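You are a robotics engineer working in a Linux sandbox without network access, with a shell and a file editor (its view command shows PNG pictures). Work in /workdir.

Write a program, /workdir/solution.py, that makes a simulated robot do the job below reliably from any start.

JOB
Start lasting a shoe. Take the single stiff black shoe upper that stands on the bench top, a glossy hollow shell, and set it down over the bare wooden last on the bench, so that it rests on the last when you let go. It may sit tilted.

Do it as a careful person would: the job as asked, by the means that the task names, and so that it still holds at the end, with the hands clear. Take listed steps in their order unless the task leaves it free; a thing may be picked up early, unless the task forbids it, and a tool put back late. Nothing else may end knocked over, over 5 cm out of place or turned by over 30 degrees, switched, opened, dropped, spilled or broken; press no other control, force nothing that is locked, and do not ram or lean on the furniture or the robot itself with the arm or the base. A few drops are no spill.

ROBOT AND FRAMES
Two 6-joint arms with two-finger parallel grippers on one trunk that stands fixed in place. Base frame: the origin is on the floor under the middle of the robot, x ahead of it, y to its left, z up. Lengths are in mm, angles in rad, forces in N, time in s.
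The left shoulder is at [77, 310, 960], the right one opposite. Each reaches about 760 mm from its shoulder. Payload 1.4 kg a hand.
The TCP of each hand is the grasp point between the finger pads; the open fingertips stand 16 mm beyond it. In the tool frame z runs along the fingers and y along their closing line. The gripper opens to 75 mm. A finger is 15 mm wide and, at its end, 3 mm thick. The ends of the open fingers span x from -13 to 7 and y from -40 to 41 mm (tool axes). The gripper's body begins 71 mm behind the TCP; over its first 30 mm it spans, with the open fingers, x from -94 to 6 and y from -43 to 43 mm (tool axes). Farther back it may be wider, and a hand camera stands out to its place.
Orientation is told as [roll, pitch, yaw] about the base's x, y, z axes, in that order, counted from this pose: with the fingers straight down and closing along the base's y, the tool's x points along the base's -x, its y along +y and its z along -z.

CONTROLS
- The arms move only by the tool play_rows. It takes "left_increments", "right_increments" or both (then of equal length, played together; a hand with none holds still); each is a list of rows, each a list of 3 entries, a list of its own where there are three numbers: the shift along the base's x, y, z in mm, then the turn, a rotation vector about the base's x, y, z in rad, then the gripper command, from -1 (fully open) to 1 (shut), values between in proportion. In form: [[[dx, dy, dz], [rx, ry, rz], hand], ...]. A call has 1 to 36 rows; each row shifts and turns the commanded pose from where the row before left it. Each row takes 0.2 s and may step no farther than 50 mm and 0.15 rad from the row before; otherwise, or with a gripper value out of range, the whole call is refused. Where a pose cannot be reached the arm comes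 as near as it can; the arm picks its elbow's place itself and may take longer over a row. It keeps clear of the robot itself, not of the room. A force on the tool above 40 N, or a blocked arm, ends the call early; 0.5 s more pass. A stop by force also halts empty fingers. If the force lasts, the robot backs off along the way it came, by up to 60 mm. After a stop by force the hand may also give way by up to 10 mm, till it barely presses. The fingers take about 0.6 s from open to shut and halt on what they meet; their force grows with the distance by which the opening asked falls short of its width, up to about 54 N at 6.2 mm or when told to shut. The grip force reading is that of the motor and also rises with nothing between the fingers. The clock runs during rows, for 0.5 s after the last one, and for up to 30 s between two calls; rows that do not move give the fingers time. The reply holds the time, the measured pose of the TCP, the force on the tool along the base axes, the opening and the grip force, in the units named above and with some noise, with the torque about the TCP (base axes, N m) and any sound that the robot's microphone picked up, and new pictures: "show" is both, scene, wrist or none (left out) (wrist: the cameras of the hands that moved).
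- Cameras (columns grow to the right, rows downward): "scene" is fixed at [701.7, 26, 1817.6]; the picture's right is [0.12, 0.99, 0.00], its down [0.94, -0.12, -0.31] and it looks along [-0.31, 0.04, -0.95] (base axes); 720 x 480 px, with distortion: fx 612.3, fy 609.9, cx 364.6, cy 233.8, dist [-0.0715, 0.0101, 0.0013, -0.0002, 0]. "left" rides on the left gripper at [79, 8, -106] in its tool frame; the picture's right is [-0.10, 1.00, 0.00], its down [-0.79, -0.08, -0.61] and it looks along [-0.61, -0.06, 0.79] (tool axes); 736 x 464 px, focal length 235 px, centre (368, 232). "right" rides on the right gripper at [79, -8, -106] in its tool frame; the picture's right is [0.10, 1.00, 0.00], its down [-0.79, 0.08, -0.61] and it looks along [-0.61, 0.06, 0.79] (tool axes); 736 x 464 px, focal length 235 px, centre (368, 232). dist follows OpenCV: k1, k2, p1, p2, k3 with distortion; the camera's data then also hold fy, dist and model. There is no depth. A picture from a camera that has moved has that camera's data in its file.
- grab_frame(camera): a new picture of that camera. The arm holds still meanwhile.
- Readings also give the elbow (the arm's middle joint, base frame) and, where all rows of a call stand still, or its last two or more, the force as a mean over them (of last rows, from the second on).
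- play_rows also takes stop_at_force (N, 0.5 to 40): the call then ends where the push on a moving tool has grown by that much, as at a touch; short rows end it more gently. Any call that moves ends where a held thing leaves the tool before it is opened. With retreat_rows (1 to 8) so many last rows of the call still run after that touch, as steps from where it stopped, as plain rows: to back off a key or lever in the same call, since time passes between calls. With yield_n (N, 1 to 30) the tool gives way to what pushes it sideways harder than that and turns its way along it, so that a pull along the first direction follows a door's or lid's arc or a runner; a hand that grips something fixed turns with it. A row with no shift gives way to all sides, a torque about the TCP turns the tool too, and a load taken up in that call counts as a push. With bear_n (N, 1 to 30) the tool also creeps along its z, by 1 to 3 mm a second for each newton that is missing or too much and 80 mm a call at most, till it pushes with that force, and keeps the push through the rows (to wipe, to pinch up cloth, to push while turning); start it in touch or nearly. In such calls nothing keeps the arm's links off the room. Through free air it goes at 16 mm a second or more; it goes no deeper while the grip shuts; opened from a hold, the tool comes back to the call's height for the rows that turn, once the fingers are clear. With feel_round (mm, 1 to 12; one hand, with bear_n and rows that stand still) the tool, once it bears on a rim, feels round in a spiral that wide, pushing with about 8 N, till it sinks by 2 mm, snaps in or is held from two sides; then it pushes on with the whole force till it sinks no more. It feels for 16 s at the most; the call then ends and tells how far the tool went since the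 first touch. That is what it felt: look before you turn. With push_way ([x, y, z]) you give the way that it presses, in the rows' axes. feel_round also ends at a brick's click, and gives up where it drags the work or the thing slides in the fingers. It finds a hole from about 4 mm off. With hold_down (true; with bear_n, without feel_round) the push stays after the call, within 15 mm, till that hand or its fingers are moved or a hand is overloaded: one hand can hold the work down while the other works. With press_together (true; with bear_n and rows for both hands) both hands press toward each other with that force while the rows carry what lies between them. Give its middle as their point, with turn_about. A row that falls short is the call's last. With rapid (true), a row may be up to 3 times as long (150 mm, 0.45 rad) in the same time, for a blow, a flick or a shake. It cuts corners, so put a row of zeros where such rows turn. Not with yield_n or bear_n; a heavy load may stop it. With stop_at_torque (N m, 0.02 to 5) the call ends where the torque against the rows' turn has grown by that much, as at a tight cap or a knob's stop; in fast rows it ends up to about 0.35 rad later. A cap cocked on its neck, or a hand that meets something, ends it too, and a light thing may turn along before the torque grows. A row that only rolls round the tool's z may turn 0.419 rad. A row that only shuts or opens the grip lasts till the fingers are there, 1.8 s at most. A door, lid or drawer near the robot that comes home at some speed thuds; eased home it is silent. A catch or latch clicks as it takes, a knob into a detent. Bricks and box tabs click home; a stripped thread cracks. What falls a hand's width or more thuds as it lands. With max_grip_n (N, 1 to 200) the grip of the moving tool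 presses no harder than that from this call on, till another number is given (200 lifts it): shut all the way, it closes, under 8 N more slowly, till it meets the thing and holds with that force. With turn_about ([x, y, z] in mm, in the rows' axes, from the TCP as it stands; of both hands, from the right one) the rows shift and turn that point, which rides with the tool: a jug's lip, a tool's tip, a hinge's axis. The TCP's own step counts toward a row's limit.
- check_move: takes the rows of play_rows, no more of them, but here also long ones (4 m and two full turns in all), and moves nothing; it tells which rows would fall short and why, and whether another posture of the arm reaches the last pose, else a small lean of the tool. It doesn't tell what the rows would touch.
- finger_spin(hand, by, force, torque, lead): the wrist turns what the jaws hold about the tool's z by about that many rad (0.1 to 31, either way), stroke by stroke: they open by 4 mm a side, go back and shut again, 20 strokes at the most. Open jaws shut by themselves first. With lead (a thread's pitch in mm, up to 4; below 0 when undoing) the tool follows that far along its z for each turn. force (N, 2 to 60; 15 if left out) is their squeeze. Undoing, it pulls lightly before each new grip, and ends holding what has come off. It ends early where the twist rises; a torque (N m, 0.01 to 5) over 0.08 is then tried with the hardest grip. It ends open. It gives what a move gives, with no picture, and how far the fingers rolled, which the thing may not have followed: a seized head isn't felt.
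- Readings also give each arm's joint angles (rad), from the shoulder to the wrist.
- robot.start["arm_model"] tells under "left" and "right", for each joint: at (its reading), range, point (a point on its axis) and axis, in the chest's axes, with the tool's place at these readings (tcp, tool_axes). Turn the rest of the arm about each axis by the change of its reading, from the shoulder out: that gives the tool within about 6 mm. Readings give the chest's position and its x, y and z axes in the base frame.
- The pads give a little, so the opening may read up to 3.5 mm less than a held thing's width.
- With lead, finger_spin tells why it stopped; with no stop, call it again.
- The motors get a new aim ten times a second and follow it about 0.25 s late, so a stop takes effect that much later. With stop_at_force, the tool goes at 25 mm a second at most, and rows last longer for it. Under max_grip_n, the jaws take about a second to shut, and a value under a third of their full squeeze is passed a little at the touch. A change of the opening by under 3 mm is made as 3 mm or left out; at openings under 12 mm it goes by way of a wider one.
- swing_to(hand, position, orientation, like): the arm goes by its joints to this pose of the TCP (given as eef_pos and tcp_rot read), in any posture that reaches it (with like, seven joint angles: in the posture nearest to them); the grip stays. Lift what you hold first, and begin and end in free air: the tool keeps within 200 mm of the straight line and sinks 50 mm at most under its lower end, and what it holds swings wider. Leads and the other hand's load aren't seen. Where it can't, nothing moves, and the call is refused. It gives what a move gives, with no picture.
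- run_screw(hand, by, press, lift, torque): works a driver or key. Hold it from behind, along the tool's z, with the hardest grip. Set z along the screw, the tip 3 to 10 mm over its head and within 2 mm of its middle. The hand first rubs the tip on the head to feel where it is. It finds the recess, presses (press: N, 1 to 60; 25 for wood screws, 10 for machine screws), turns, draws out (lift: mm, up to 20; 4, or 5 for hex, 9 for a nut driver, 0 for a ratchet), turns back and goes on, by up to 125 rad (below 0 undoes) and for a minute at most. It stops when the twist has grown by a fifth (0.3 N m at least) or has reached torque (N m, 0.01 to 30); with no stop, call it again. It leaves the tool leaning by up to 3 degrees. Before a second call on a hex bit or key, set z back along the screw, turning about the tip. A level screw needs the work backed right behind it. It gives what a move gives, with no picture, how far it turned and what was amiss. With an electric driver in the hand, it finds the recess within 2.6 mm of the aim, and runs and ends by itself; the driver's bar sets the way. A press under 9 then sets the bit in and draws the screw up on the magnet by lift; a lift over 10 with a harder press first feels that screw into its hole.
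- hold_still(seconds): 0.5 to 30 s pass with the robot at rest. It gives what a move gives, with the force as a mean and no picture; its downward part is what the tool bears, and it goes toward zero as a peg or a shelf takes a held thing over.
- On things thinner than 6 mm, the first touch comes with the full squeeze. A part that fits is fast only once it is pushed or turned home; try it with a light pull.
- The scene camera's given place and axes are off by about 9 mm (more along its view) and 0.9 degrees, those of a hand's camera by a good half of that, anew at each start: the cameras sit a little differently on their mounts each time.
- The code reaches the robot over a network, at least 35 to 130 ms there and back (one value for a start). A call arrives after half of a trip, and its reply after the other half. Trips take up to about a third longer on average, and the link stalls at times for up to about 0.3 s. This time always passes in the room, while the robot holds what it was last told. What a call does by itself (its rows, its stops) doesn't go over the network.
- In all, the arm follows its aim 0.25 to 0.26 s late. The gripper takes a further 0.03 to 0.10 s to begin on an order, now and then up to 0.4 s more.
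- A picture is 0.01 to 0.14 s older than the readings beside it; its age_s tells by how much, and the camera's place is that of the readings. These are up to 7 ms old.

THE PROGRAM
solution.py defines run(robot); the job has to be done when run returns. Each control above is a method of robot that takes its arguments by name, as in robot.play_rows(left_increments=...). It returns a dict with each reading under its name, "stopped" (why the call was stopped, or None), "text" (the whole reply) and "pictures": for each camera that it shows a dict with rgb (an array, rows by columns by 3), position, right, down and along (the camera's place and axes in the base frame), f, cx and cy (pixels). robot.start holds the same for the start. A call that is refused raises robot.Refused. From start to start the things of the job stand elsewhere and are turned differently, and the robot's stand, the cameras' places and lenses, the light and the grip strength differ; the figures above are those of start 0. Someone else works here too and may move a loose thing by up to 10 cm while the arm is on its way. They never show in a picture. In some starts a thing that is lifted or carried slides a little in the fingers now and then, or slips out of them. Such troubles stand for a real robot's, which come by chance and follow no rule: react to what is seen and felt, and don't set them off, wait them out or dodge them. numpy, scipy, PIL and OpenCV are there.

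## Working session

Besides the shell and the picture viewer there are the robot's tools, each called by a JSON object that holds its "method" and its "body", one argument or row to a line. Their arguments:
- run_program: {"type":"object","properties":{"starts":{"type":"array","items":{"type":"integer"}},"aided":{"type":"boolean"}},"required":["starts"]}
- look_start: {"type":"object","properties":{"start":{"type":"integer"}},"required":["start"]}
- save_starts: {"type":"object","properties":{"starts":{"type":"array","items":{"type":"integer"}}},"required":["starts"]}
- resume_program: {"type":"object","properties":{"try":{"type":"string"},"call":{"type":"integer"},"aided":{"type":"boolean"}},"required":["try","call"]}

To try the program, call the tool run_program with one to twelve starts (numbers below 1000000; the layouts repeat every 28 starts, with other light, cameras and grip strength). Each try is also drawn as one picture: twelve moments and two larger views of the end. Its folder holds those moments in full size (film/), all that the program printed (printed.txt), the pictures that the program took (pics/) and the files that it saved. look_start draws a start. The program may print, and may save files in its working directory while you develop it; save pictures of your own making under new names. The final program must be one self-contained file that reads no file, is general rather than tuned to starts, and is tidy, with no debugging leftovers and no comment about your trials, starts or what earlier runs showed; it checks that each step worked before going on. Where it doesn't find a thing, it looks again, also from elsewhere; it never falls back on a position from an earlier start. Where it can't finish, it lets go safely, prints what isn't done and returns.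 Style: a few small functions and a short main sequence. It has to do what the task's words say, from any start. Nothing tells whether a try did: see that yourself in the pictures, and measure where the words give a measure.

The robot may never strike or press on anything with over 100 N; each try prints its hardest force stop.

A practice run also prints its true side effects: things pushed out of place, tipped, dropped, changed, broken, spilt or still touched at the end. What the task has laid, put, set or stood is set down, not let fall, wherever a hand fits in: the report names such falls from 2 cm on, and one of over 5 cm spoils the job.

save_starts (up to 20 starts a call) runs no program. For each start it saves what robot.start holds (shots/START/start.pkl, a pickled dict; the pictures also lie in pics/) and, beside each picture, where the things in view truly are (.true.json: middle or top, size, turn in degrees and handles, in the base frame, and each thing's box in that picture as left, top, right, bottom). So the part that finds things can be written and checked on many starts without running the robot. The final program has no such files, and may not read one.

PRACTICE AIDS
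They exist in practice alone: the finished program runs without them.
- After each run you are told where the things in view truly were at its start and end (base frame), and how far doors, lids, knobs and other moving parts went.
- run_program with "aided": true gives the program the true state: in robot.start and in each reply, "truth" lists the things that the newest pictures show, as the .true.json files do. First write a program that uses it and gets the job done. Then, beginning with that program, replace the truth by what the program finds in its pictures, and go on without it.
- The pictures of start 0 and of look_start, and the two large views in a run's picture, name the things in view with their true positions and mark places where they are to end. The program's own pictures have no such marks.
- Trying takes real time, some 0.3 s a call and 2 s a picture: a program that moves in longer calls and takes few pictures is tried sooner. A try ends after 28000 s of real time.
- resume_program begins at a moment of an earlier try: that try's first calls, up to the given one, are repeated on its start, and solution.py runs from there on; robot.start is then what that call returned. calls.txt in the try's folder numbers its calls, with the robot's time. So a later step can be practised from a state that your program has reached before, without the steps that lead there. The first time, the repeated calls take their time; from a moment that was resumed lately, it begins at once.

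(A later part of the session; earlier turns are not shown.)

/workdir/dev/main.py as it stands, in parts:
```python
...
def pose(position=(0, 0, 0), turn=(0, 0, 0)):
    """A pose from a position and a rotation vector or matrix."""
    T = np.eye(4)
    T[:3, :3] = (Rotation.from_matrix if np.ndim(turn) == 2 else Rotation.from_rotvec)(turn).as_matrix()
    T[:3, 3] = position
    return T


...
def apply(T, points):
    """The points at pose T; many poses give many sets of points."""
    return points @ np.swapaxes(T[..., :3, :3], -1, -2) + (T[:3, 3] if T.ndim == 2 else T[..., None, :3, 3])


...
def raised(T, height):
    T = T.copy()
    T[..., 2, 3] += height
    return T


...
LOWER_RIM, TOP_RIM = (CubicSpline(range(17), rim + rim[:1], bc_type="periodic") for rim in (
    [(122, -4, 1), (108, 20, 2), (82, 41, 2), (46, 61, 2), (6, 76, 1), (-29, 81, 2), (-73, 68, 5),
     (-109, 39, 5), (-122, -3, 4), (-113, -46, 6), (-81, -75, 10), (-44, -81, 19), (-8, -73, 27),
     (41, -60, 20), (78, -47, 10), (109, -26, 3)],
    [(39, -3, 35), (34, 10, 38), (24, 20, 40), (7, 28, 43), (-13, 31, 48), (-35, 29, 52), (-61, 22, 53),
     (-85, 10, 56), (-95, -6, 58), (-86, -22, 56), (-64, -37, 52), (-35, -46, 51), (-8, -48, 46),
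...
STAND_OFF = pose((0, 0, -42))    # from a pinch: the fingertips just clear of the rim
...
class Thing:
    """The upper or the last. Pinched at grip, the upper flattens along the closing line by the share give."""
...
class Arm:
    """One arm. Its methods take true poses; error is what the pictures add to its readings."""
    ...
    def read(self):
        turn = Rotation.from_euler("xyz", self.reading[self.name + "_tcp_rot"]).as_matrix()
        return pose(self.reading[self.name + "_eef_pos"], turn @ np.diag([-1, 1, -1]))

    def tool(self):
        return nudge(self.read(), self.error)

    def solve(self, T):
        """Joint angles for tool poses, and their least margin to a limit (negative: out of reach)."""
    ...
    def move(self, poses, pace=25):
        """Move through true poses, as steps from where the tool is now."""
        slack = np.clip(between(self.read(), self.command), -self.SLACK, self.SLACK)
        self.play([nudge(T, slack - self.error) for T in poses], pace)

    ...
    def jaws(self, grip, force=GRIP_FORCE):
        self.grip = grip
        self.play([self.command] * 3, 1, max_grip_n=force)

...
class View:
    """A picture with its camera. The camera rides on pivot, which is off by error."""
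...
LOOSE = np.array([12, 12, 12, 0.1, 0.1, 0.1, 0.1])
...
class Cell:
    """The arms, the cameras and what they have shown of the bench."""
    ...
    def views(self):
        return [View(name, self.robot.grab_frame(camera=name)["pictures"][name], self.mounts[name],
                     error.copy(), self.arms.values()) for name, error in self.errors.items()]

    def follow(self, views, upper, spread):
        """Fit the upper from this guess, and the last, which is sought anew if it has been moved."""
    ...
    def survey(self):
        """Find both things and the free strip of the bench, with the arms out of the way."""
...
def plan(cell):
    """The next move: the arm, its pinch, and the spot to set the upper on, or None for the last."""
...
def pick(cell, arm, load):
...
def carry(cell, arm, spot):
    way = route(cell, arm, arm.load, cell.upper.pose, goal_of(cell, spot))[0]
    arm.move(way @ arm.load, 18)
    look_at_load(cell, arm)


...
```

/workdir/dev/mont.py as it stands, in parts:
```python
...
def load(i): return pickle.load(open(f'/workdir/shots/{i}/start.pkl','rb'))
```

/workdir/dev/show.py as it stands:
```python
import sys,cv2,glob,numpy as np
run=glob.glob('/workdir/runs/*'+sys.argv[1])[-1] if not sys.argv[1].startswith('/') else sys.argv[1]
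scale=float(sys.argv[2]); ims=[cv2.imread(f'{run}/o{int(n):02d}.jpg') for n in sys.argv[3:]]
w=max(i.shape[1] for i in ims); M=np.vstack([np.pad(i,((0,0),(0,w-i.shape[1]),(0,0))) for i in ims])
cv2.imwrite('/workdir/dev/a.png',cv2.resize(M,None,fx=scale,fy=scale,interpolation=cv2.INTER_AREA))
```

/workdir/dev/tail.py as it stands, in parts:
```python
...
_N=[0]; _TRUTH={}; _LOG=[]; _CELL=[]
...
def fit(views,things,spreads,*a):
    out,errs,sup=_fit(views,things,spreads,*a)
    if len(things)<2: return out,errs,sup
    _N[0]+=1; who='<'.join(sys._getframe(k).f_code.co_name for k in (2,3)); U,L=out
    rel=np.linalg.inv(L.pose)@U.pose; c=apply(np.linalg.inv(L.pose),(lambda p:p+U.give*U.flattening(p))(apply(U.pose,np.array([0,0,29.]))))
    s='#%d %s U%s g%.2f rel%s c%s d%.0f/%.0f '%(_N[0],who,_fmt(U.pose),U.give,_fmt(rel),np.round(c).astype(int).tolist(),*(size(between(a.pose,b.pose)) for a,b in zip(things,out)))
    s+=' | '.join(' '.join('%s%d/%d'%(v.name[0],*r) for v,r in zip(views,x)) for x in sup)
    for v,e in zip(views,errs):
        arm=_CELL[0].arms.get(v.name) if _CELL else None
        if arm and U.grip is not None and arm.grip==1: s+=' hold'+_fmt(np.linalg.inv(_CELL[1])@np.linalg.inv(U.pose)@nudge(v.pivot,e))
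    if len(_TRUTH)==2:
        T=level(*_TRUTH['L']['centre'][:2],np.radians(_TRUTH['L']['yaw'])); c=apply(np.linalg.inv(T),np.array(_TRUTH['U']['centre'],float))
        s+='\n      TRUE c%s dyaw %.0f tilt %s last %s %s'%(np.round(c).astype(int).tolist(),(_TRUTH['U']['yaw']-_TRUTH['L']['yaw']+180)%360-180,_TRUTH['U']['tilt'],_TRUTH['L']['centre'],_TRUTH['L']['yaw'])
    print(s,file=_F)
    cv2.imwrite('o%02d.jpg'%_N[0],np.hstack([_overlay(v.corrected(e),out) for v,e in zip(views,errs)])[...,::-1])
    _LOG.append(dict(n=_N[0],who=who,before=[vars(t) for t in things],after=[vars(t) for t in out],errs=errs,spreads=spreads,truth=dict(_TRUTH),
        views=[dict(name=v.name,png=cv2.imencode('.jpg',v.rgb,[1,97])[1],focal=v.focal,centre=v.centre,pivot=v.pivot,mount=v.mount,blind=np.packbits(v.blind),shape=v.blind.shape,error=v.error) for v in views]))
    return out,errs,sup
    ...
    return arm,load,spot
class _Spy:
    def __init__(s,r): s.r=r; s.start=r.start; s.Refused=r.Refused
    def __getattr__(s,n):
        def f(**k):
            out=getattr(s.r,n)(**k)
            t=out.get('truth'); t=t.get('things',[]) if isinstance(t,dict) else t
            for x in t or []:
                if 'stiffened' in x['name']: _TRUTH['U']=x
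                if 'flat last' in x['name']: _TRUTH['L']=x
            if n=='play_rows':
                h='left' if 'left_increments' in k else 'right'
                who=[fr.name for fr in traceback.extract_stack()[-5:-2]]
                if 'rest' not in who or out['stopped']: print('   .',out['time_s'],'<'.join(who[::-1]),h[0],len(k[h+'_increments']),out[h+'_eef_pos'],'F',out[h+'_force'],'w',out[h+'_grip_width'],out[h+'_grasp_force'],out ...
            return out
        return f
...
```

```bash
cd /workdir/dev; sed -n 288,350p main.py; cat ../runs/012_start17/log.txt; python3 show.py 012_start17 0.75 9 11 12
```

```text
        if "dist" in picture:
            lens = np.r_[np.c_[np.diag(self.focal), self.centre], [[0, 0, 1]]]
            self.rgb = cv2.undistort(self.rgb, lens, np.array(picture["dist"], float))
        self.pivot, self.mount = camera_pose(picture) @ np.linalg.inv(mount), mount
        self.error, self.camera = error, nudge(self.pivot, error) @ mount
        self.blind = np.zeros(self.rgb.shape[:2], np.uint8)
        for part in (part for arm in arms for part in arm.parts()):
            pixels, depth = self.project(part)
            if depth.min() > 15:
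                cv2.fillConvexPoly(self.blind, cv2.convexHull(pixels.astype(np.int32)), 1)
        self.blind = cv2.dilate(self.blind, np.ones((15, 15)))
        self.read_colours()

    def corrected(self, error):
        view = copy(self)
        view.error, view.camera = error, nudge(self.pivot, error) @ self.mount
        return view

    def project(self, points):
        local = (points - self.camera[:3, 3]) @ self.camera[:3, :3]
        return local[..., :2] / np.maximum(local[..., 2:], 10) * self.focal + self.centre, local[..., 2]

    def sees(self, pixels):
        inside = (pixels > 3).all(-1) & (pixels < np.array(self.blind.shape[::-1]) - 4).all(-1)
        return inside & (sample(self.blind, pixels) == 0)

    def read_colours(self):
        """Maps of what looks like the upper, the last and bare bench, judged against the bench's own colour."""
        logs = np.log(cv2.GaussianBlur(self.rgb.astype(np.float32), (0, 0), 0.8) + 8)
        pixels = self.project(box(range(430, 640, 7), range(-400, 400, 7), (BENCH,)))[0]
        wood = logs[tuple(pixels[self.sees(pixels)].astype(int).T[::-1])]
        if len(wood) < 20:
            raise Setback("the bench is out of view")
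        wood = wood[wood[:, 0] > np.percentile(wood[:, 0], 85) - 0.6]
        red, green, blue = np.moveaxis(logs - np.median(wood, 0), -1, 0)
        yellow = green - 0.62 * red - 0.38 * blue
        self.cue = {
            "upper": np.clip(1.15 - 1.15 * np.exp(red), 0, 1) * np.clip(0.25 + (blue - red) / 0.55, 0, 1),
            "last": np.clip(yellow / 0.05, 0, 1) * np.clip((red + 0.9) / 0.4, 0, 1) * np.clip((red - blue + 0.25) / 0.15, 0, 1)}
        bare = (np.abs(cv2.blur(yellow, (5, 5))) < 0.025) & (np.abs(red - blue) < 0.18) & (red > -0.7)
        self.bare = cv2.medianBlur(bare.astype(np.uint8), 9)

    def draw(self, thing):
        """The thing's depth picture: infinite beside it."""
        pixels, depth = self.project(thing.surface())
        corners = np.dstack([8 * pixels, depth])
        beside = np.roll(corners, -1, 1)
        quads = np.stack([corners[:-1], beside[:-1], beside[1:], corners[1:]], 2).reshape(-1, 4, 3)
        quads = quads[quads[..., 2].min(1) > 10]
        outlines, depth = np.round(quads[..., :2]).astype(np.int32), quads[..., 2].mean(1)
        image = np.full(self.blind.shape, np.inf, np.float32)
        for k in np.argsort(-depth):
            cv2.fillConvexPoly(image, outlines[k], float(depth[k]), 8, 3)
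        return image

    def outline(self, thing, depths):
        """The pieces of the thing's outline in sight: middle in space and in the picture, outward normal, length."""
        name, points = thing.name, thing.surface()
        pixels, depth = self.project(points)
        beside = np.roll(pixels, -1, 1)
        a, b = beside[1:] - pixels[:-1], pixels[1:] - beside[:-1]
        facing = np.sign(a[..., 0] * b[..., 1] - a[..., 1] * b[..., 0])
        ring, rib = np.diff(np.pad(facing, ((1, 1), (0, 0))), axis=0) != 0, facing != np.roll(facing, 1, 1)
#1 follow<survey U(464 164 800|-0 -0 -17) g0.00 rel(-81 262 0|-0 -0 5) c[-81, 262, 29] d20/24 s937/970 l526/526 r850/937 | s506/601 l555/574 r475/498
      TRUE c[-87, 263, 29] dyaw 6 tilt 0 last [447.0, -105.0, 839.0] -22.0
PLAN left 68 None near/far 335 630
   . 12.9 jaws<pick<run l 3 [299.1, 258.3, 1130.2] F [0.4, 1.0, 1.0] w 24.1 0.1 
   . 16.5 swing<pick<run l 15 [417.6, 194.5, 955.9] F [-3.6, -0.6, 1.0] w 24.1 0.0 
   . 17.4 move<pick<run l 2 [414.6, 196.5, 908.2] F [0.3, -0.8, 3.5] w 24.1 0.0 
#2 follow<pick U(460 167 800|-0 -0 -17) g0.00 rel(-87 261 0|-1 -0 6) c[-87, 261, 29] d5/4 s584/606 l627/641 r809/898 | s517/601 l428/442 r461/488
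      TRUE c[-87, 263, 29] dyaw 6 tilt 0 last [447.0, -105.0, 839.0] -22.0
   . 19.0 move<pick<run l 3 [410.0, 160.3, 875.0] F [0.3, 1.7, 4.3] w 24.1 0.1 
#3 follow<pick U(461 165 800|-1 -0 -16) g0.00 rel(-88 260 0|-1 -0 7) c[-88, 260, 29] d3/2 s420/420 l507/510 r637/666 | s459/601 l465/465 r450/488
      TRUE c[-87, 263, 29] dyaw 6 tilt 0 last [447.0, -105.0, 839.0] -22.0
   . 21.3 move<pick<run l 7 [422.5, 128.0, 848.6] F [-4.5, 1.5, 2.7] w 24.1 0.1 
   . 24.1 jaws<pick<run l 3 [425.9, 126.5, 848.4] F [0.0, 0.5, 2.1] w 1.3 20.4 
   . 25.7 move<pick<run l 5 [421.6, 127.6, 874.4] F [-3.2, 0.4, -2.3] w 1.3 19.7 
#4 follow<look_at_load U(454 164 818|-1 -0 -13) g0.37 rel(-94 258 17|-2 -0 10) c[-91, 251, 58] d13/3 s212/251 l267/313 r452/557 | s524/601 l338/440 r473/502 hold(-2 -2 -8|-1 3 1)
      TRUE c[-89, 251, 62] dyaw 12 tilt 3 last [447.0, -105.0, 839.0] -22.0
   . 31.6 move<carry<run l 25 [409.4, -138.0, 961.3] F [-1.7, 3.1, -0.9] w 1.3 20.0 
#5 follow<look_at_load U(449 -103 906|0 -3 -20) g0.34 rel(3 8 106|-0 -3 3) c[4, 0, 146] d7/3 s109/163 l281/306 r567/617 | s101/136 l0/19 r351/374 hold(-1 -1 -7|-0 6 1)
      TRUE c[7, 2, 144] dyaw 4 tilt 1 last [447.0, -105.0, 839.0] -22.0
   . 34.8 move<set_down<run l 11 [415.8, -146.1, 942.1] F [-1.9, 1.2, -0.3] w 1.1 17.9 
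#6 follow<look_at_load U(449 -108 884|1 9 -22) g0.31 rel(5 7 85|1 9 -0) c[13, -2, 123] d3/6 s55/109 l295/322 r608/608 | s67/86 l6/26 r259/259 hold(-1 -0 -9|0 6 1)
      TRUE c[14, -6, 121] dyaw 1 tilt 11 last [447.0, -105.0, 839.0] -22.0
   . 36.7 move<set_down<run l 5 [416.8, -146.6, 916.0] F [6.1, -3.9, 0.9] w 1.3 19.8 
#7 follow<look_at_load U(449 -108 855|-0 9 -22) g0.32 rel(5 7 56|-0 9 1) c[14, -1, 94] d4/1 s66/110 l278/307 r592/602 | s6/60 l98/131 r213/213 hold(-2 -1 -9|0 7 1)
      TRUE c[13, -6, 93] dyaw 2 tilt 11 last [447.0, -105.0, 839.0] -22.0
   . 38.0 move<set_down<run l 2 [415.6, -147.0, 908.2] F [-3.8, 2.0, 0.7] w 1.5 21.0 
#8 follow<look_at_load U(449 -108 848|-0 9 -22) g0.32 rel(4 4 48|-1 9 3) c[13, -4, 87] d2/7 s79/110 l271/303 r556/574 | s11/60 l118/153 r209/224 hold(-1 -3 -9|0 7 1)
      TRUE c[14, -6, 87] dyaw 2 tilt 11 last [447.0, -105.0, 839.0] -22.0
   . 39.5 move<set_down<run l 3 [412.4, -144.5, 894.3] F [-5.8, 3.9, -0.7] w 1.1 17.4 
#9 follow<look_at_load U(448 -108 837|0 9 -24) g0.33 rel(2 2 37|-0 9 0) c[10, -6, 76] d3/2 s51/92 l286/317 r507/529 | s47/60 l59/109 r158/190 hold(-2 -1 -9|0 7 1)
      TRUE c[12, -7, 74] dyaw -1 tilt 11 last [447.0, -105.0, 839.0] -22.0
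   . 41.0 jaws<set_down<run l 3 [412.0, -144.7, 893.7] F [-3.8, 2.5, 0.2] w 1.9 7.0 
#10 follow<look_at_load U(447 -109 837|-0 9 -24) g0.32 rel(2 2 37|-1 9 -0) c[10, -5, 75] d2/1 s63/92 l276/311 r514/541 | s23/63 l51/89 r142/185 hold(-3 -1 -9|-0 8 0)
      TRUE c[12, -7, 73] dyaw -1 tilt 11 last [447.0, -105.0, 839.0] -22.0
   . 42.7 jaws<let_go<set_down l 3 [412.1, -144.7, 893.8] F [-3.9, 2.2, 0.7] w 24.9 0.3 
#11 follow<let_go U(445 -106 831|13 5 -30) g0.00 rel(-3 6 31|12 5 -10) c[-2, -1, 60] d33/9 s57/57 l310/335 r367/367 | s58/58 l122/137 r30/41
      TRUE c[2, -1, 57] dyaw -8 tilt 17 last [447.0, -105.0, 839.0] -22.0
   . 44.8 move<let_go<set_down l 6 [411.1, -115.0, 913.8] F [4.4, -4.1, -1.1] w 24.9 0.2 
   . 46.3 move<let_go<set_down l 5 [406.1, -82.0, 999.4] F [2.5, -0.8, -1.1] w 24.9 0.1 
#12 follow<survey U(436 -107 811|7 -6 -32) g0.00 rel(-9 3 11|7 -6 -11) c[-13, 0, 39] d52/3 s763/763 l438/438 r404/404 | s255/255 l202/227 r156/208
      TRUE c[-12, 1, 41] dyaw -8 tilt 11 last [447.0, -105.0, 839.0] -22.0
```

View /workdir/runs/012_start17/film.png

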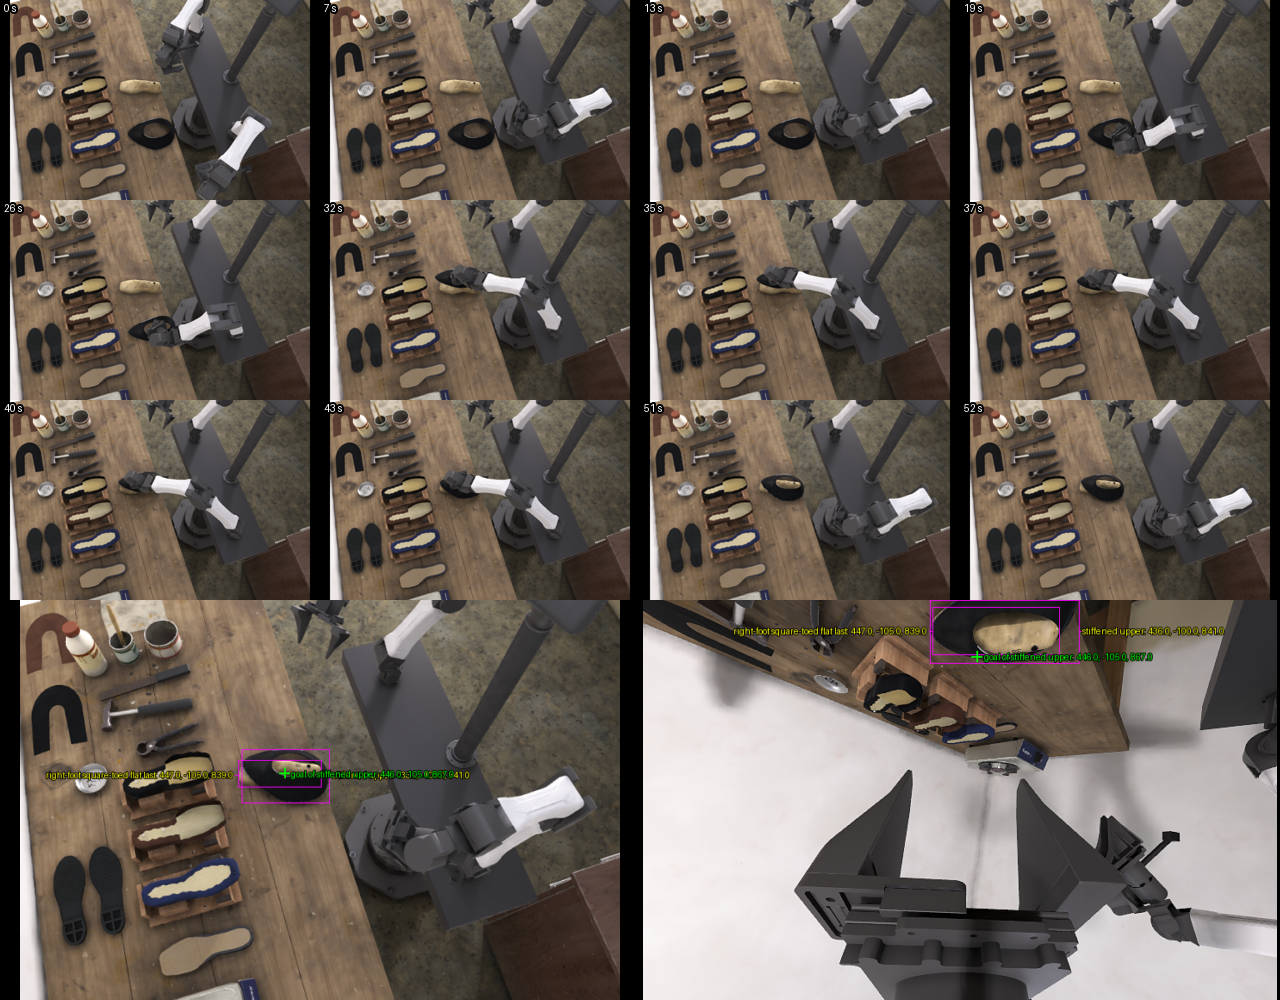

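View /workdir/dev/a.png

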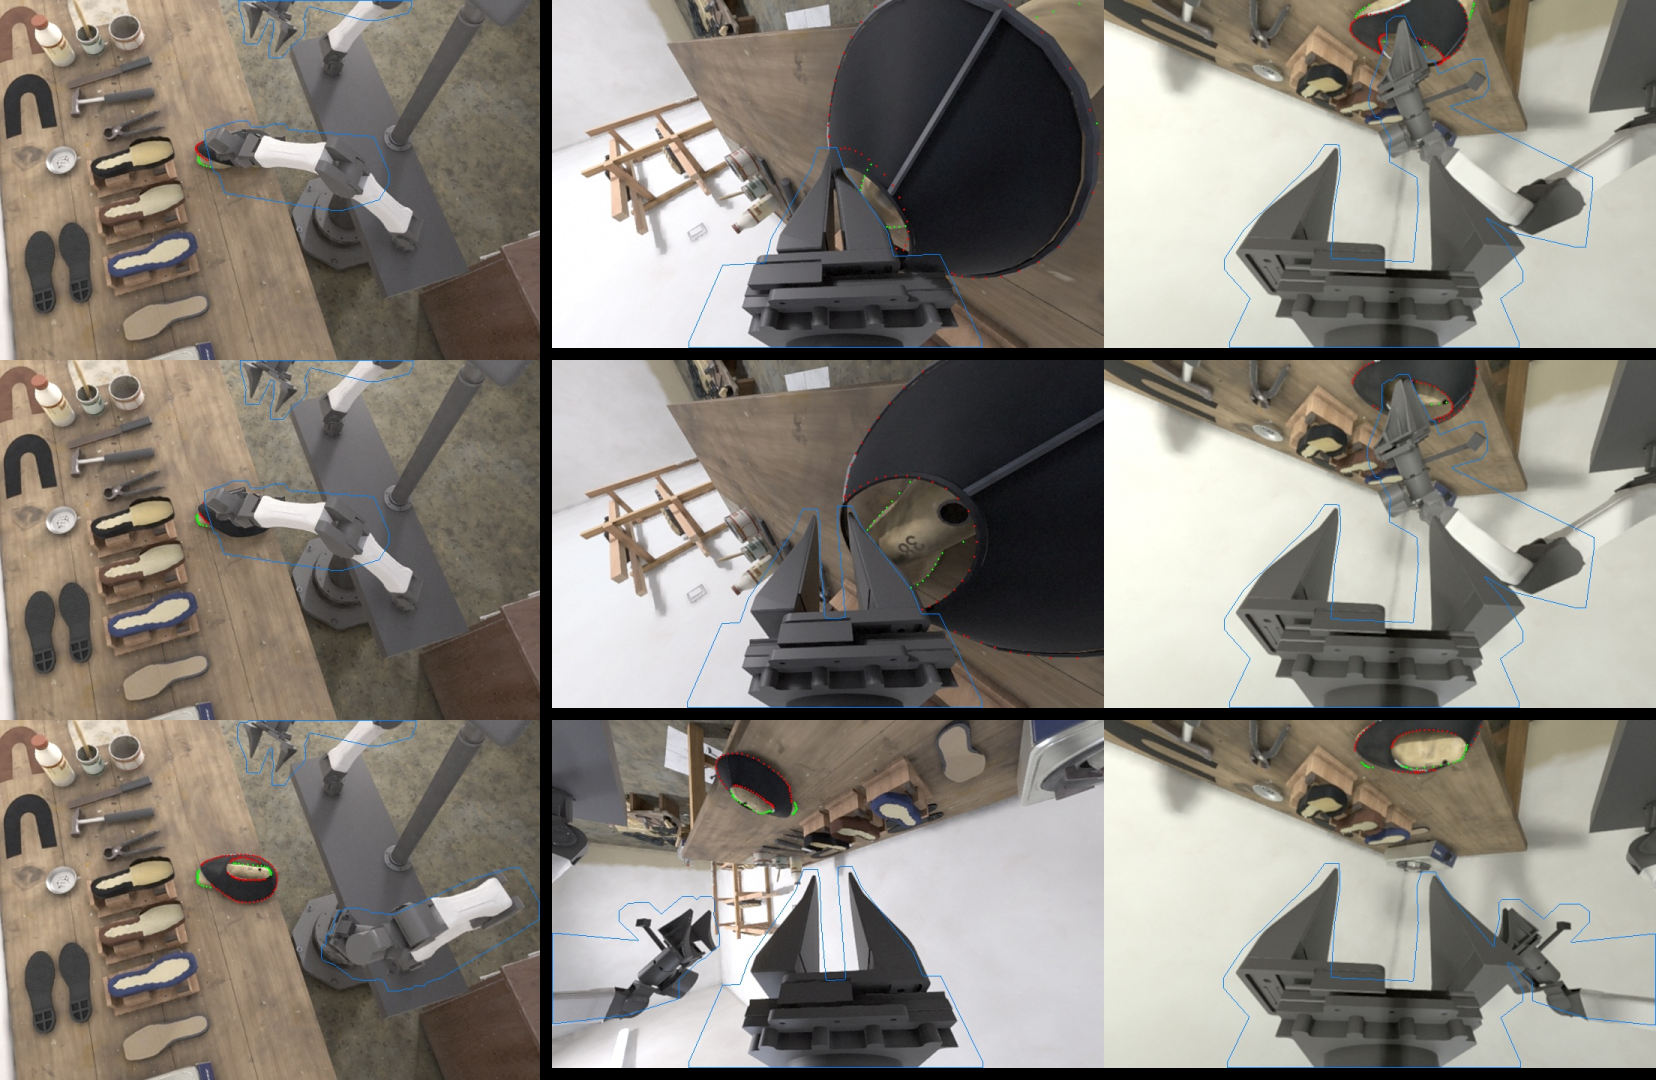

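```bash
cd /workdir/dev; cat > sim.py <<'EOF'
import numpy as np, main as M
from scipy.ndimage import map_coordinates
from scipy.spatial.transform import Rotation as Rot
S=np.load('sdf.npy'); G=np.stack(np.gradient(S,2.0),-1)
def look(P):
    c=((P-[-170,-110,-10])/2).T
    return map_coordinates(S,c,order=1,mode='nearest')
def grad(P):
    c=((P-[-170,-110,-10])/2).T
    g=np.stack([map_coordinates(G[...,k],c,order=1,mode='nearest') for k in range(3)],-1); return g/np.linalg.norm(g,axis=1,keepdims=True)
s,t=np.arange(96)/6,np.linspace(0,1,12)[:,None,None]
Ud=(1-t)*M.LOWER_RIM(s)+t*M.TOP_RIM(s)
A=np.linalg.norm(np.cross(np.gradient(Ud,axis=0),np.roll(Ud,-1,1)-Ud),axis=2).ravel(); Up=Ud.reshape(-1,3); A/=A.sum()
com=A@Up; Q=Up-com; I=(A*(Q*Q).sum(1)).sum()*np.eye(3)-(Q*A[:,None]).T@Q
def P6(v): return M.pose(v[:3],Rot.from_euler('xyz',v[3:],degrees=True).as_matrix())
def fmt(T): return '(%.0f %.0f %.0f|%.0f %.0f %.0f)'%(*T[:3,3],*Rot.from_matrix(T[:3,:3]).as_euler('xyz',degrees=True))
def settle(T,mu,th=2.0,T_end=1.0,dt=4e-4):
    R=T[:3,:3].copy(); x=M.apply(T,com); v=np.zeros(3); w=np.zeros(3); k=2e4; anchor=np.zeros((2,len(Q),3))
    for i in range(int(T_end/dt)):
        r=Q@R.T
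        if i%25==0:
            P=x+r; near=np.where(look(P)<th+8)[0]; low=np.where(P[:,2]<8)[0]
        F=np.array([0,0,-9810.]); Tq=np.zeros(3)
        for j,idx in enumerate((near,low)):
            if not len(idx): continue
            P=x+r[idx]; d=(th-look(P)) if j==0 else 1-P[:,2]
            anchor[j,idx[d<=0]]=0
            c=idx[d>0]
            if not len(c): continue
            n=grad(x+r[c]) if j==0 else np.tile([0,0,1.],(len(c),1)); d=d[d>0]
            vel=v+np.cross(w,r[c]); vn=(vel*n).sum(1); vt=vel-vn[:,None]*n
            damp=150/len(c)
            fn=np.maximum(k*d-damp*vn,0)
            a=anchor[j,c]+vt*dt; a-=n*(a*n).sum(1)[:,None]; ft=-k*a-damp*vt; m=np.linalg.norm(ft,axis=1); sc=np.minimum(1,mu*fn/(m+1e-9))
            anchor[j,c]=a*sc[:,None]; f=ft*sc[:,None]+fn[:,None]*n
            F+=f.sum(0); Tq+=np.cross(r[c],f).sum(0)
        v+=F*dt; w+=R@np.linalg.solve(I,R.T@Tq)*dt; x=x+v*dt; R=Rot.from_rotvec(w*dt).as_matrix()@R
    T=M.pose(x-R@com,R); P=M.apply(T,Up)
    return T,P[:,2].min(),look(P).min(),np.linalg.norm(v)
def touch(T,th=2.0):
    for dz in np.arange(40,-40,-0.5):
        P=M.apply(M.raised(T,dz),Up)
        if look(P).min()<th or P[:,2].min()<1: return M.raised(T,dz)
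if __name__=='__main__':
    print('com',com)
    for v in ((2,2,37,0,9,0),(-3,6,31,12,5,-10),(-9,3,11,7,-6,-11)):
        P=M.apply(P6(np.array(v,float)),Up); d=look(P); o=np.argsort(d)
        print(v,'low',P[:,2].min().round(1),Up[P[:,2].argmin()].round(),'sd',[(d[Up[:,0]<-60].min().round(1),Up[Up[:,0]<-60][d[Up[:,0]<-60].argmin()].round()),(d[Up[:,0]>20].min().round(1),Up[Up[:,0]>20][d[Up[:,0]>20].argmin()].round())])
    for mu in (0.3,0.5,0.8):
      for v in ((2,2,37,0,9,0),(4,5,39,0,9,0),(10,5,39,0,12,0),(14,5,39,0,15,0),(-4,5,39,0,4,0)):
        T=touch(P6(np.array(v,float))); E,low,sd,sp=settle(T,mu)
        print(mu,fmt(T),'->',fmt(E),'c',M.apply(E,np.array([0,0,29.])).round(),'low %.0f sd %.1f v %.0f'%(low,sd,sp),flush=True)
EOF
time python3 sim.py
```

```text
com [-16.23309015   2.76736429  24.47438033]
(2, 2, 37, 0, 9, 0) low 18.9 [122.  -4.   1.] sd [(np.float64(1.4), array([-115.,   -4.,   19.])), (np.float64(-1.0), array([112.,  16.,   2.]))]
(-3, 6, 31, 12, 5, -10) low 18.7 [116. -19.   2.] sd [(np.float64(-1.0), array([-103.,  -18.,   38.])), (np.float64(0.9), array([118.,   8.,   1.]))]
(-9, 3, 11, 7, -6, -11) low -0.5 [-116.  -39.    6.] sd [(np.float64(-5.0), array([-86., -22.,  56.])), (np.float64(-2.4), array([92., 34.,  2.]))]
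0.3 (2 2 40|0 9 0) -> (-13 5 13|-0 -7 -1) c [-16.   5.  42.] low 1 sd 1.9 v 0
0.3 (4 5 40|0 9 0) -> (-13 10 12|-4 -7 5) c [-17.  12.  41.] low 1 sd 1.8 v 0
0.3 (10 5 44|0 12 0) -> (-15 14 12|-7 -6 10) c [-19.  17.  41.] low 1 sd 1.8 v 0
0.3 (14 5 44|0 15 0) -> (14 5 43|2 15 0) c [22.  4. 71.] low 12 sd 1.7 v 0
0.3 (-4 5 33|0 4 0) -> (-13 5 13|-3 -7 0) c [-16.   6.  41.] low 1 sd 1.9 v 0
0.5 (2 2 40|0 9 0) -> (0 3 37|5 8 -0) c [ 4.  1. 66.] low 21 sd 1.8 v 1
0.5 (4 5 40|0 9 0) -> (3 5 39|2 9 -0) c [ 8.  5. 68.] low 20 sd 1.7 v 1
0.5 (10 5 44|0 12 0) -> (9 6 42|3 13 -0) c [15.  4. 70.] low 16 sd 1.7 v 2
0.5 (14 5 44|0 15 0) -> (14 5 43|2 15 0) c [22.  4. 71.] low 12 sd 1.7 v 1
0.5 (-4 5 33|0 4 0) -> (-13 6 13|-2 -7 1) c [-16.   7.  41.] low 1 sd 1.8 v 0
0.8 (2 2 40|0 9 0) -> (1 3 38|5 8 -0) c [ 5.  1. 66.] low 21 sd 1.9 v 2
0.8 (4 5 40|0 9 0) -> (4 5 39|1 10 -0) c [ 8.  5. 68.] low 20 sd 1.8 v 0
0.8 (10 5 44|0 12 0) -> (9 5 42|2 13 -0) c [15.  4. 70.] low 16 sd 1.7 v 2
0.8 (14 5 44|0 15 0) -> (14 5 43|2 15 0) c [22.  4. 71.] low 12 sd 1.8 v 2
0.8 (-4 5 33|0 4 0) -> (-5 4 32|-2 3 0) c [-3.  6. 61.] low 26 sd 1.7 v 1
real	0m8.879s
user	0m8.671s
sys	0m0.176s
```

```bash
cd /workdir/dev; python3 - <<'EOF'
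s=open('tail.py').read()
s=s.replace("class _Spy:\n    def __init__(s,r): s.r=r; s.start=r.start; s.Refused=r.Refused","""_CALLS=[0]
def _save(cell):
    d=dict(cell={k:v for k,v in vars(cell).items() if k not in('robot','arms','upper','last','overview')},upper=vars(cell.upper),last=vars(cell.last),overview=vars(cell.overview) if hasattr(cell,'overview') else None,
      arms={n:{k:({a:b for a,b in v.items() if a!='pictures'} if k=='reading' else v) for k,v in vars(a).items() if k!='robot'} for n,a in cell.arms.items()},load=_CELL[1] if _CELL else None)
    if d['overview']: d['overview']={k:v for k,v in d['overview'].items() if k not in('cue','rgb')}
    pickle.dump(d,open('state%d.pkl'%_CALLS[0],'wb'))
def _restore(robot,path):
    d=pickle.load(open(path,'rb')); cell=Cell.__new__(Cell); vars(cell).update(d['cell'],robot=robot,upper=Thing(**d['upper']),last=Thing(**d['last']),arms={})
    cell.overview=View.__new__(View); vars(cell.overview).update(d['overview'] or {})
    for n,v in d['arms'].items():
        a=cell.arms[n]=Arm.__new__(Arm); vars(a).update(v,robot=robot); cell.errors[n]=a.error
    _CELL[:]=cell,d['load']
    return cell
_look=look_at_load
def look_at_load(cell,*a,**k):
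    r=_look(cell,*a,**k); _save(cell); return r
class _Spy:
    def __init__(s,r): s.r=r; s.start=r.start; s.Refused=r.Refused""")
s=s.replace("            out=getattr(s.r,n)(**k)\n","            out=getattr(s.r,n)(**k); _CALLS[0]+=1\n")
s=s.replace("s='#%d %s U%s","s='#%d/%d %s U%s").replace("%(_N[0],who,","%(_N[0],_CALLS[0],who,")
open('tail.py','w').write(s)
EOF
cat > exp.py <<'EOF'
import os
def _look_free(cell):
    try: cell.follow(cell.views(), cell.upper, LOOSE)
    except Setback as e: print('  !',e,file=_F)
def _jaws(arm,mm,force=20):
    arm.jaws(1-mm/37.5,force)
_jaws0=Arm.jaws
Arm.jaws=lambda self,grip,force=6: _jaws0(self,grip,6)
def _run(robot):
    print(os.getcwd())
    cell=Cell(robot); cell.survey()
    arm,load,spot=plan(cell); pick(cell,arm,load); carry(cell,arm,spot)
    goal=lambda: cell.last.pose@pose((11,5,42),(0,np.radians(13),0))
    for above in (45,18,6,0):
        arm.move([raised(goal(),above)@arm.load],6); look_at_load(cell,arm)
    _jaws(arm,6); cell.upper=Thing('upper',cell.upper.pose); _look_free(cell)
    _jaws(arm,10); _look_free(cell)
    _jaws(arm,16); _look_free(cell)
    arm.move([arm.tool()@STAND_OFF],8); _look_free(cell)
    arm.move([raised(arm.tool(),60)]); arm.load=None
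    cell.survey()
    robot.hold_still(seconds=20); cell.survey()
EOF
cat main.py tail.py exp.py > ../solution.py
```

```text
(no output)
```

{"method": "run_program", "body": {
  "starts": [17],
  "aided": true
}}

```text
start 17: the program ran to its end; ended at 55 s after 63 calls; force stops 0; side effects: upper stack is still touched; picture: runs/013_start17/film.png
truly, at the start (base frame, mm): stiffened upper middle [465.0, 171.0, 829.0], turned -16.0 degrees; right-foot square-toed flat last middle [447.0, -105.0, 839.0], turned -22.0 degrees; lasting margin middle [671.0, -148.0, 900.0], its own corners [[740.0, -120.0, 887.0], [622.0, -119.0, 914.0], [622.0, -172.0, 914.0], [740.0, -188.0, 887.0]], 44% lying open; lasting margin middle [671.0, -2.0, 901.0], its own corners [[740.0, 37.0, 887.0], [622.0, 22.0, 915.0], [622.0, -31.0, 916.0], [740.0, -31.0, 887.0]], 49% lying open; bench stove knob middle [650.0, 558.0, 858.0], turned to 0.0 degrees (shut 0.0, open 150.0)
truly, at the end (base frame, mm): stiffened upper middle [364.0, 285.0, 1140.0], turned -33.0 degrees; right-foot square-toed flat last middle [447.0, -105.0, 839.0], turned -22.0 degrees
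truly, parts that move: bench stove knob turns from 0 (shut) to 150 (open) degrees: 0 at the start, 0 to 0 on the way, 0 at the end; pincer handle turns from 0 (shut) to 42 (open) degrees: 10 at the start, 10 to 10 on the way, 10 at the end
/workdir/runs/013_start17
PLAN left 68 None near/far 335 630
~^^^^^^^^^^^^^
  File "solution.py", line 745, in _run
    cell.survey()
    ~~~~~~~~~~~^^
  File "solution.py", line 502, in survey
    self.follow(views, Thing("upper", raised(upper.pose, 30 * near)), LOOSE if near else STANDING)
    ~~~~~~~~~~~^^^^^^^^^^^^^^^^^^^^^^^^^^^^^^^^^^^^^^^^^^^^^^^^^^^^^^^^^^^^^^^^^^^^^^^^^^^^^^^^^^^
  File "solution.py", line 486, in follow
    raise Setback(f"the {thing.name} is not where it was expected")
<run_path>.Setback: the upper is not where it was expected
```

```bash
cd /workdir/dev; cat ../runs/013_start17/log.txt | cut -c1-230 | sed -n 12,60p; python3 show.py 013_start17 0.6 9 10 12 13
```

```text
   . 21.3 move<pick<_run l 7 [421.3, 128.3, 848.5] F [-4.3, 1.2, 2.3] w 24.1 0.1 
   . 24.2 jaws<<lambda><pick l 3 [423.6, 126.5, 849.2] F [-3.1, 0.3, 1.7] w 2.7 5.4 
   . 25.7 move<pick<_run l 5 [420.7, 128.0, 874.5] F [-0.3, 0.2, -3.3] w 2.5 5.0 
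#4/21 follow<look_at_load U(453 165 815|-6 1 -14) g0.34 rel(-96 256 15|-6 1 9) c[-92, 252, 55] d20/1 s253/253 l222/293 r479/529 | s527/601 l393/435 r458/488 hold(2 -4 -3|-4 2 4)
      TRUE c[-93, 262, 46] dyaw 11 tilt 5 last [447.0, -105.0, 839.0] -22.0
   . 32.1 move<carry<_run l 26 [406.5, -139.8, 960.5] F [3.1, -0.4, 0.5] w 2.5 4.5 
#5/25 follow<look_at_load U(448 -100 907|2 -0 -21) g0.32 rel(5 15 107|2 -0 -1) c[6, 4, 146] d8/9 s179/179 l265/272 r569/606 | s125/158 l19/19 r332/365 hold(4 -2 -2|-3 2 5)
      TRUE c[5, 13, 134] dyaw 2 tilt 4 last [447.0, -105.0, 839.0] -22.0
   . 35.4 move<_run<run l 12 [420.1, -157.1, 944.9] F [-6.7, 5.0, -1.8] w 2.5 4.7 
#6/29 follow<look_at_load U(452 -115 885|1 12 -20) g0.32 rel(10 2 85|1 12 2) c[20, -8, 123] d3/5 s63/116 l267/286 r536/536 | s104/104 l17/17 r249/255 hold(5 -2 -3|-2 3 6)
      TRUE c[17, -2, 111] dyaw 3 tilt 14 last [447.0, -105.0, 839.0] -22.0
   . 37.3 move<_run<run l 5 [422.8, -153.4, 922.5] F [-7.6, 6.6, -0.6] w 2.5 4.4 
#7/33 follow<look_at_load U(455 -111 863|-0 13 -21) g0.33 rel(12 5 64|-0 13 1) c[23, -4, 102] d3/2 s106/106 l252/274 r530/536 | s60/80 l17/17 r236/236 hold(5 -2 -3|-3 3 6)
      TRUE c[19, 3, 88] dyaw 2 tilt 15 last [447.0, -105.0, 839.0] -22.0
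   . 38.9 move<_run<run l 3 [421.8, -153.7, 908.8] F [-2.7, 1.3, 0.7] w 2.5 4.7 
#8/37 follow<look_at_load U(455 -111 852|0 13 -21) g0.33 rel(12 5 52|-0 13 0) c[23, -5, 90] d3/1 s105/105 l254/261 r538/544 | s60/77 l16/16 r211/215 hold(6 -2 -2|-3 3 7)
      TRUE c[19, 3, 74] dyaw 1 tilt 15 last [447.0, -105.0, 839.0] -22.0
   . 40.2 move<_run<run l 2 [420.7, -152.9, 899.4] F [4.7, -2.7, 0.2] w 2.5 4.3 
#9/41 follow<look_at_load U(456 -110 843|1 13 -22) g0.33 rel(11 5 43|0 13 -0) c[22, -6, 82] d2/1 s105/105 l250/264 r471/477 | s60/75 l34/44 r203/203 hold(6 -2 -2|-3 3 7)
      TRUE c[18, 3, 64] dyaw 0 tilt 15 last [447.0, -105.0, 839.0] -22.0
   . 41.7 jaws<<lambda><_jaws l 3 [420.8, -152.4, 897.5] F [-1.9, 0.3, 1.9] w 5.1 1.1 
#10/45 follow<_look_free U(460 -111 845|10 15 -20) g0.00 rel(18 8 45|10 15 2) c[26, 3, 73] d21/6 s124/124 l256/256 r395/404 | s0/0 l0/0 r179/206
      TRUE c[22, 2, 65] dyaw 1 tilt 19 last [447.0, -105.0, 839.0] -22.0
   . 43.2 jaws<<lambda><_jaws l 3 [421.3, -152.4, 898.2] F [-1.6, 0.7, 1.7] w 10.3 0.3 
#11/49 follow<_look_free U(462 -108 846|9 15 -21) g0.00 rel(17 10 46|9 15 2) c[25, 5, 74] d6/3 s142/142 l232/232 r400/400 | s0/0 l16/16 r229/239
      TRUE c[24, 3, 69] dyaw 0 tilt 20 last [447.0, -105.0, 839.0] -22.0
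   . 44.9 jaws<<lambda><_jaws l 3 [421.8, -152.5, 898.4] F [2.3, -1.7, 1.6] w 16.1 0.1 
#12/53 follow<_look_free U(462 -110 846|6 15 -20) g0.00 rel(19 10 46|6 15 3) c[26, 7, 74] d8/2 s137/137 l243/243 r388/388 | s0/0 l0/0 r217/242
      TRUE c[25, 3, 69] dyaw 1 tilt 18 last [447.0, -105.0, 839.0] -22.0
   . 47.1 move<_run<run l 6 [415.3, -125.9, 915.0] F [4.1, -4.5, -0.8] w 16.1 0.2 
#13/57 follow<_look_free U(455 -96 842|-14 13 -19) g0.00 rel(1 22 42|-14 13 7) c[7, 29, 70] d52/9 s163/163 l239/395 r312/408 | s4/28 l11/47 r211/248
      TRUE c[6, 25, 67] dyaw 4 tilt 21 last [447.0, -105.0, 839.0] -22.0
   . 48.6 move<_run<run l 3 [413.2, -122.3, 968.6] F [1.7, -1.6, -3.2] w 16.3 0.1 
#14/63 follow<survey U(469 -90 889|-20 11 -18) g0.00 rel(18 33 89|-20 11 5) c[23, 43, 116] d33/21 s0/946 l36/685 r0/642 | s187/226 l275/298 r488/496
      TRUE c[-223, 331, 340] dyaw -11 tilt 22 last [447.0, -105.0, 839.0] -22.0
Traceback (most recent call last):
  File "solution.py", line 722, in run
    try: _run(_Spy(robot))
         ~~~~^^^^^^^^^^^^^
  File "solution.py", line 745, in _run
    cell.survey()
    ~~~~~~~~~~~^^
  File "solution.py", line 502, in survey
    self.follow(views, Thing("upper", raised(upper.pose, 30 * near)), LOOSE if near else STANDING)
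    ~~~~~~~~~~~^^^^^^^^^^^^^^^^^^^^^^^^^^^^^^^^^^^^^^^^^^^^^^^^^^^^^^^^^^^^^^^^^^^^^^^^^^^^^^^^^^^
  File "solution.py", line 486, in follow
    raise Setback(f"the {thing.name} is not where it was expected")
<run_path>.Setback: the upper is not where it was expected
```

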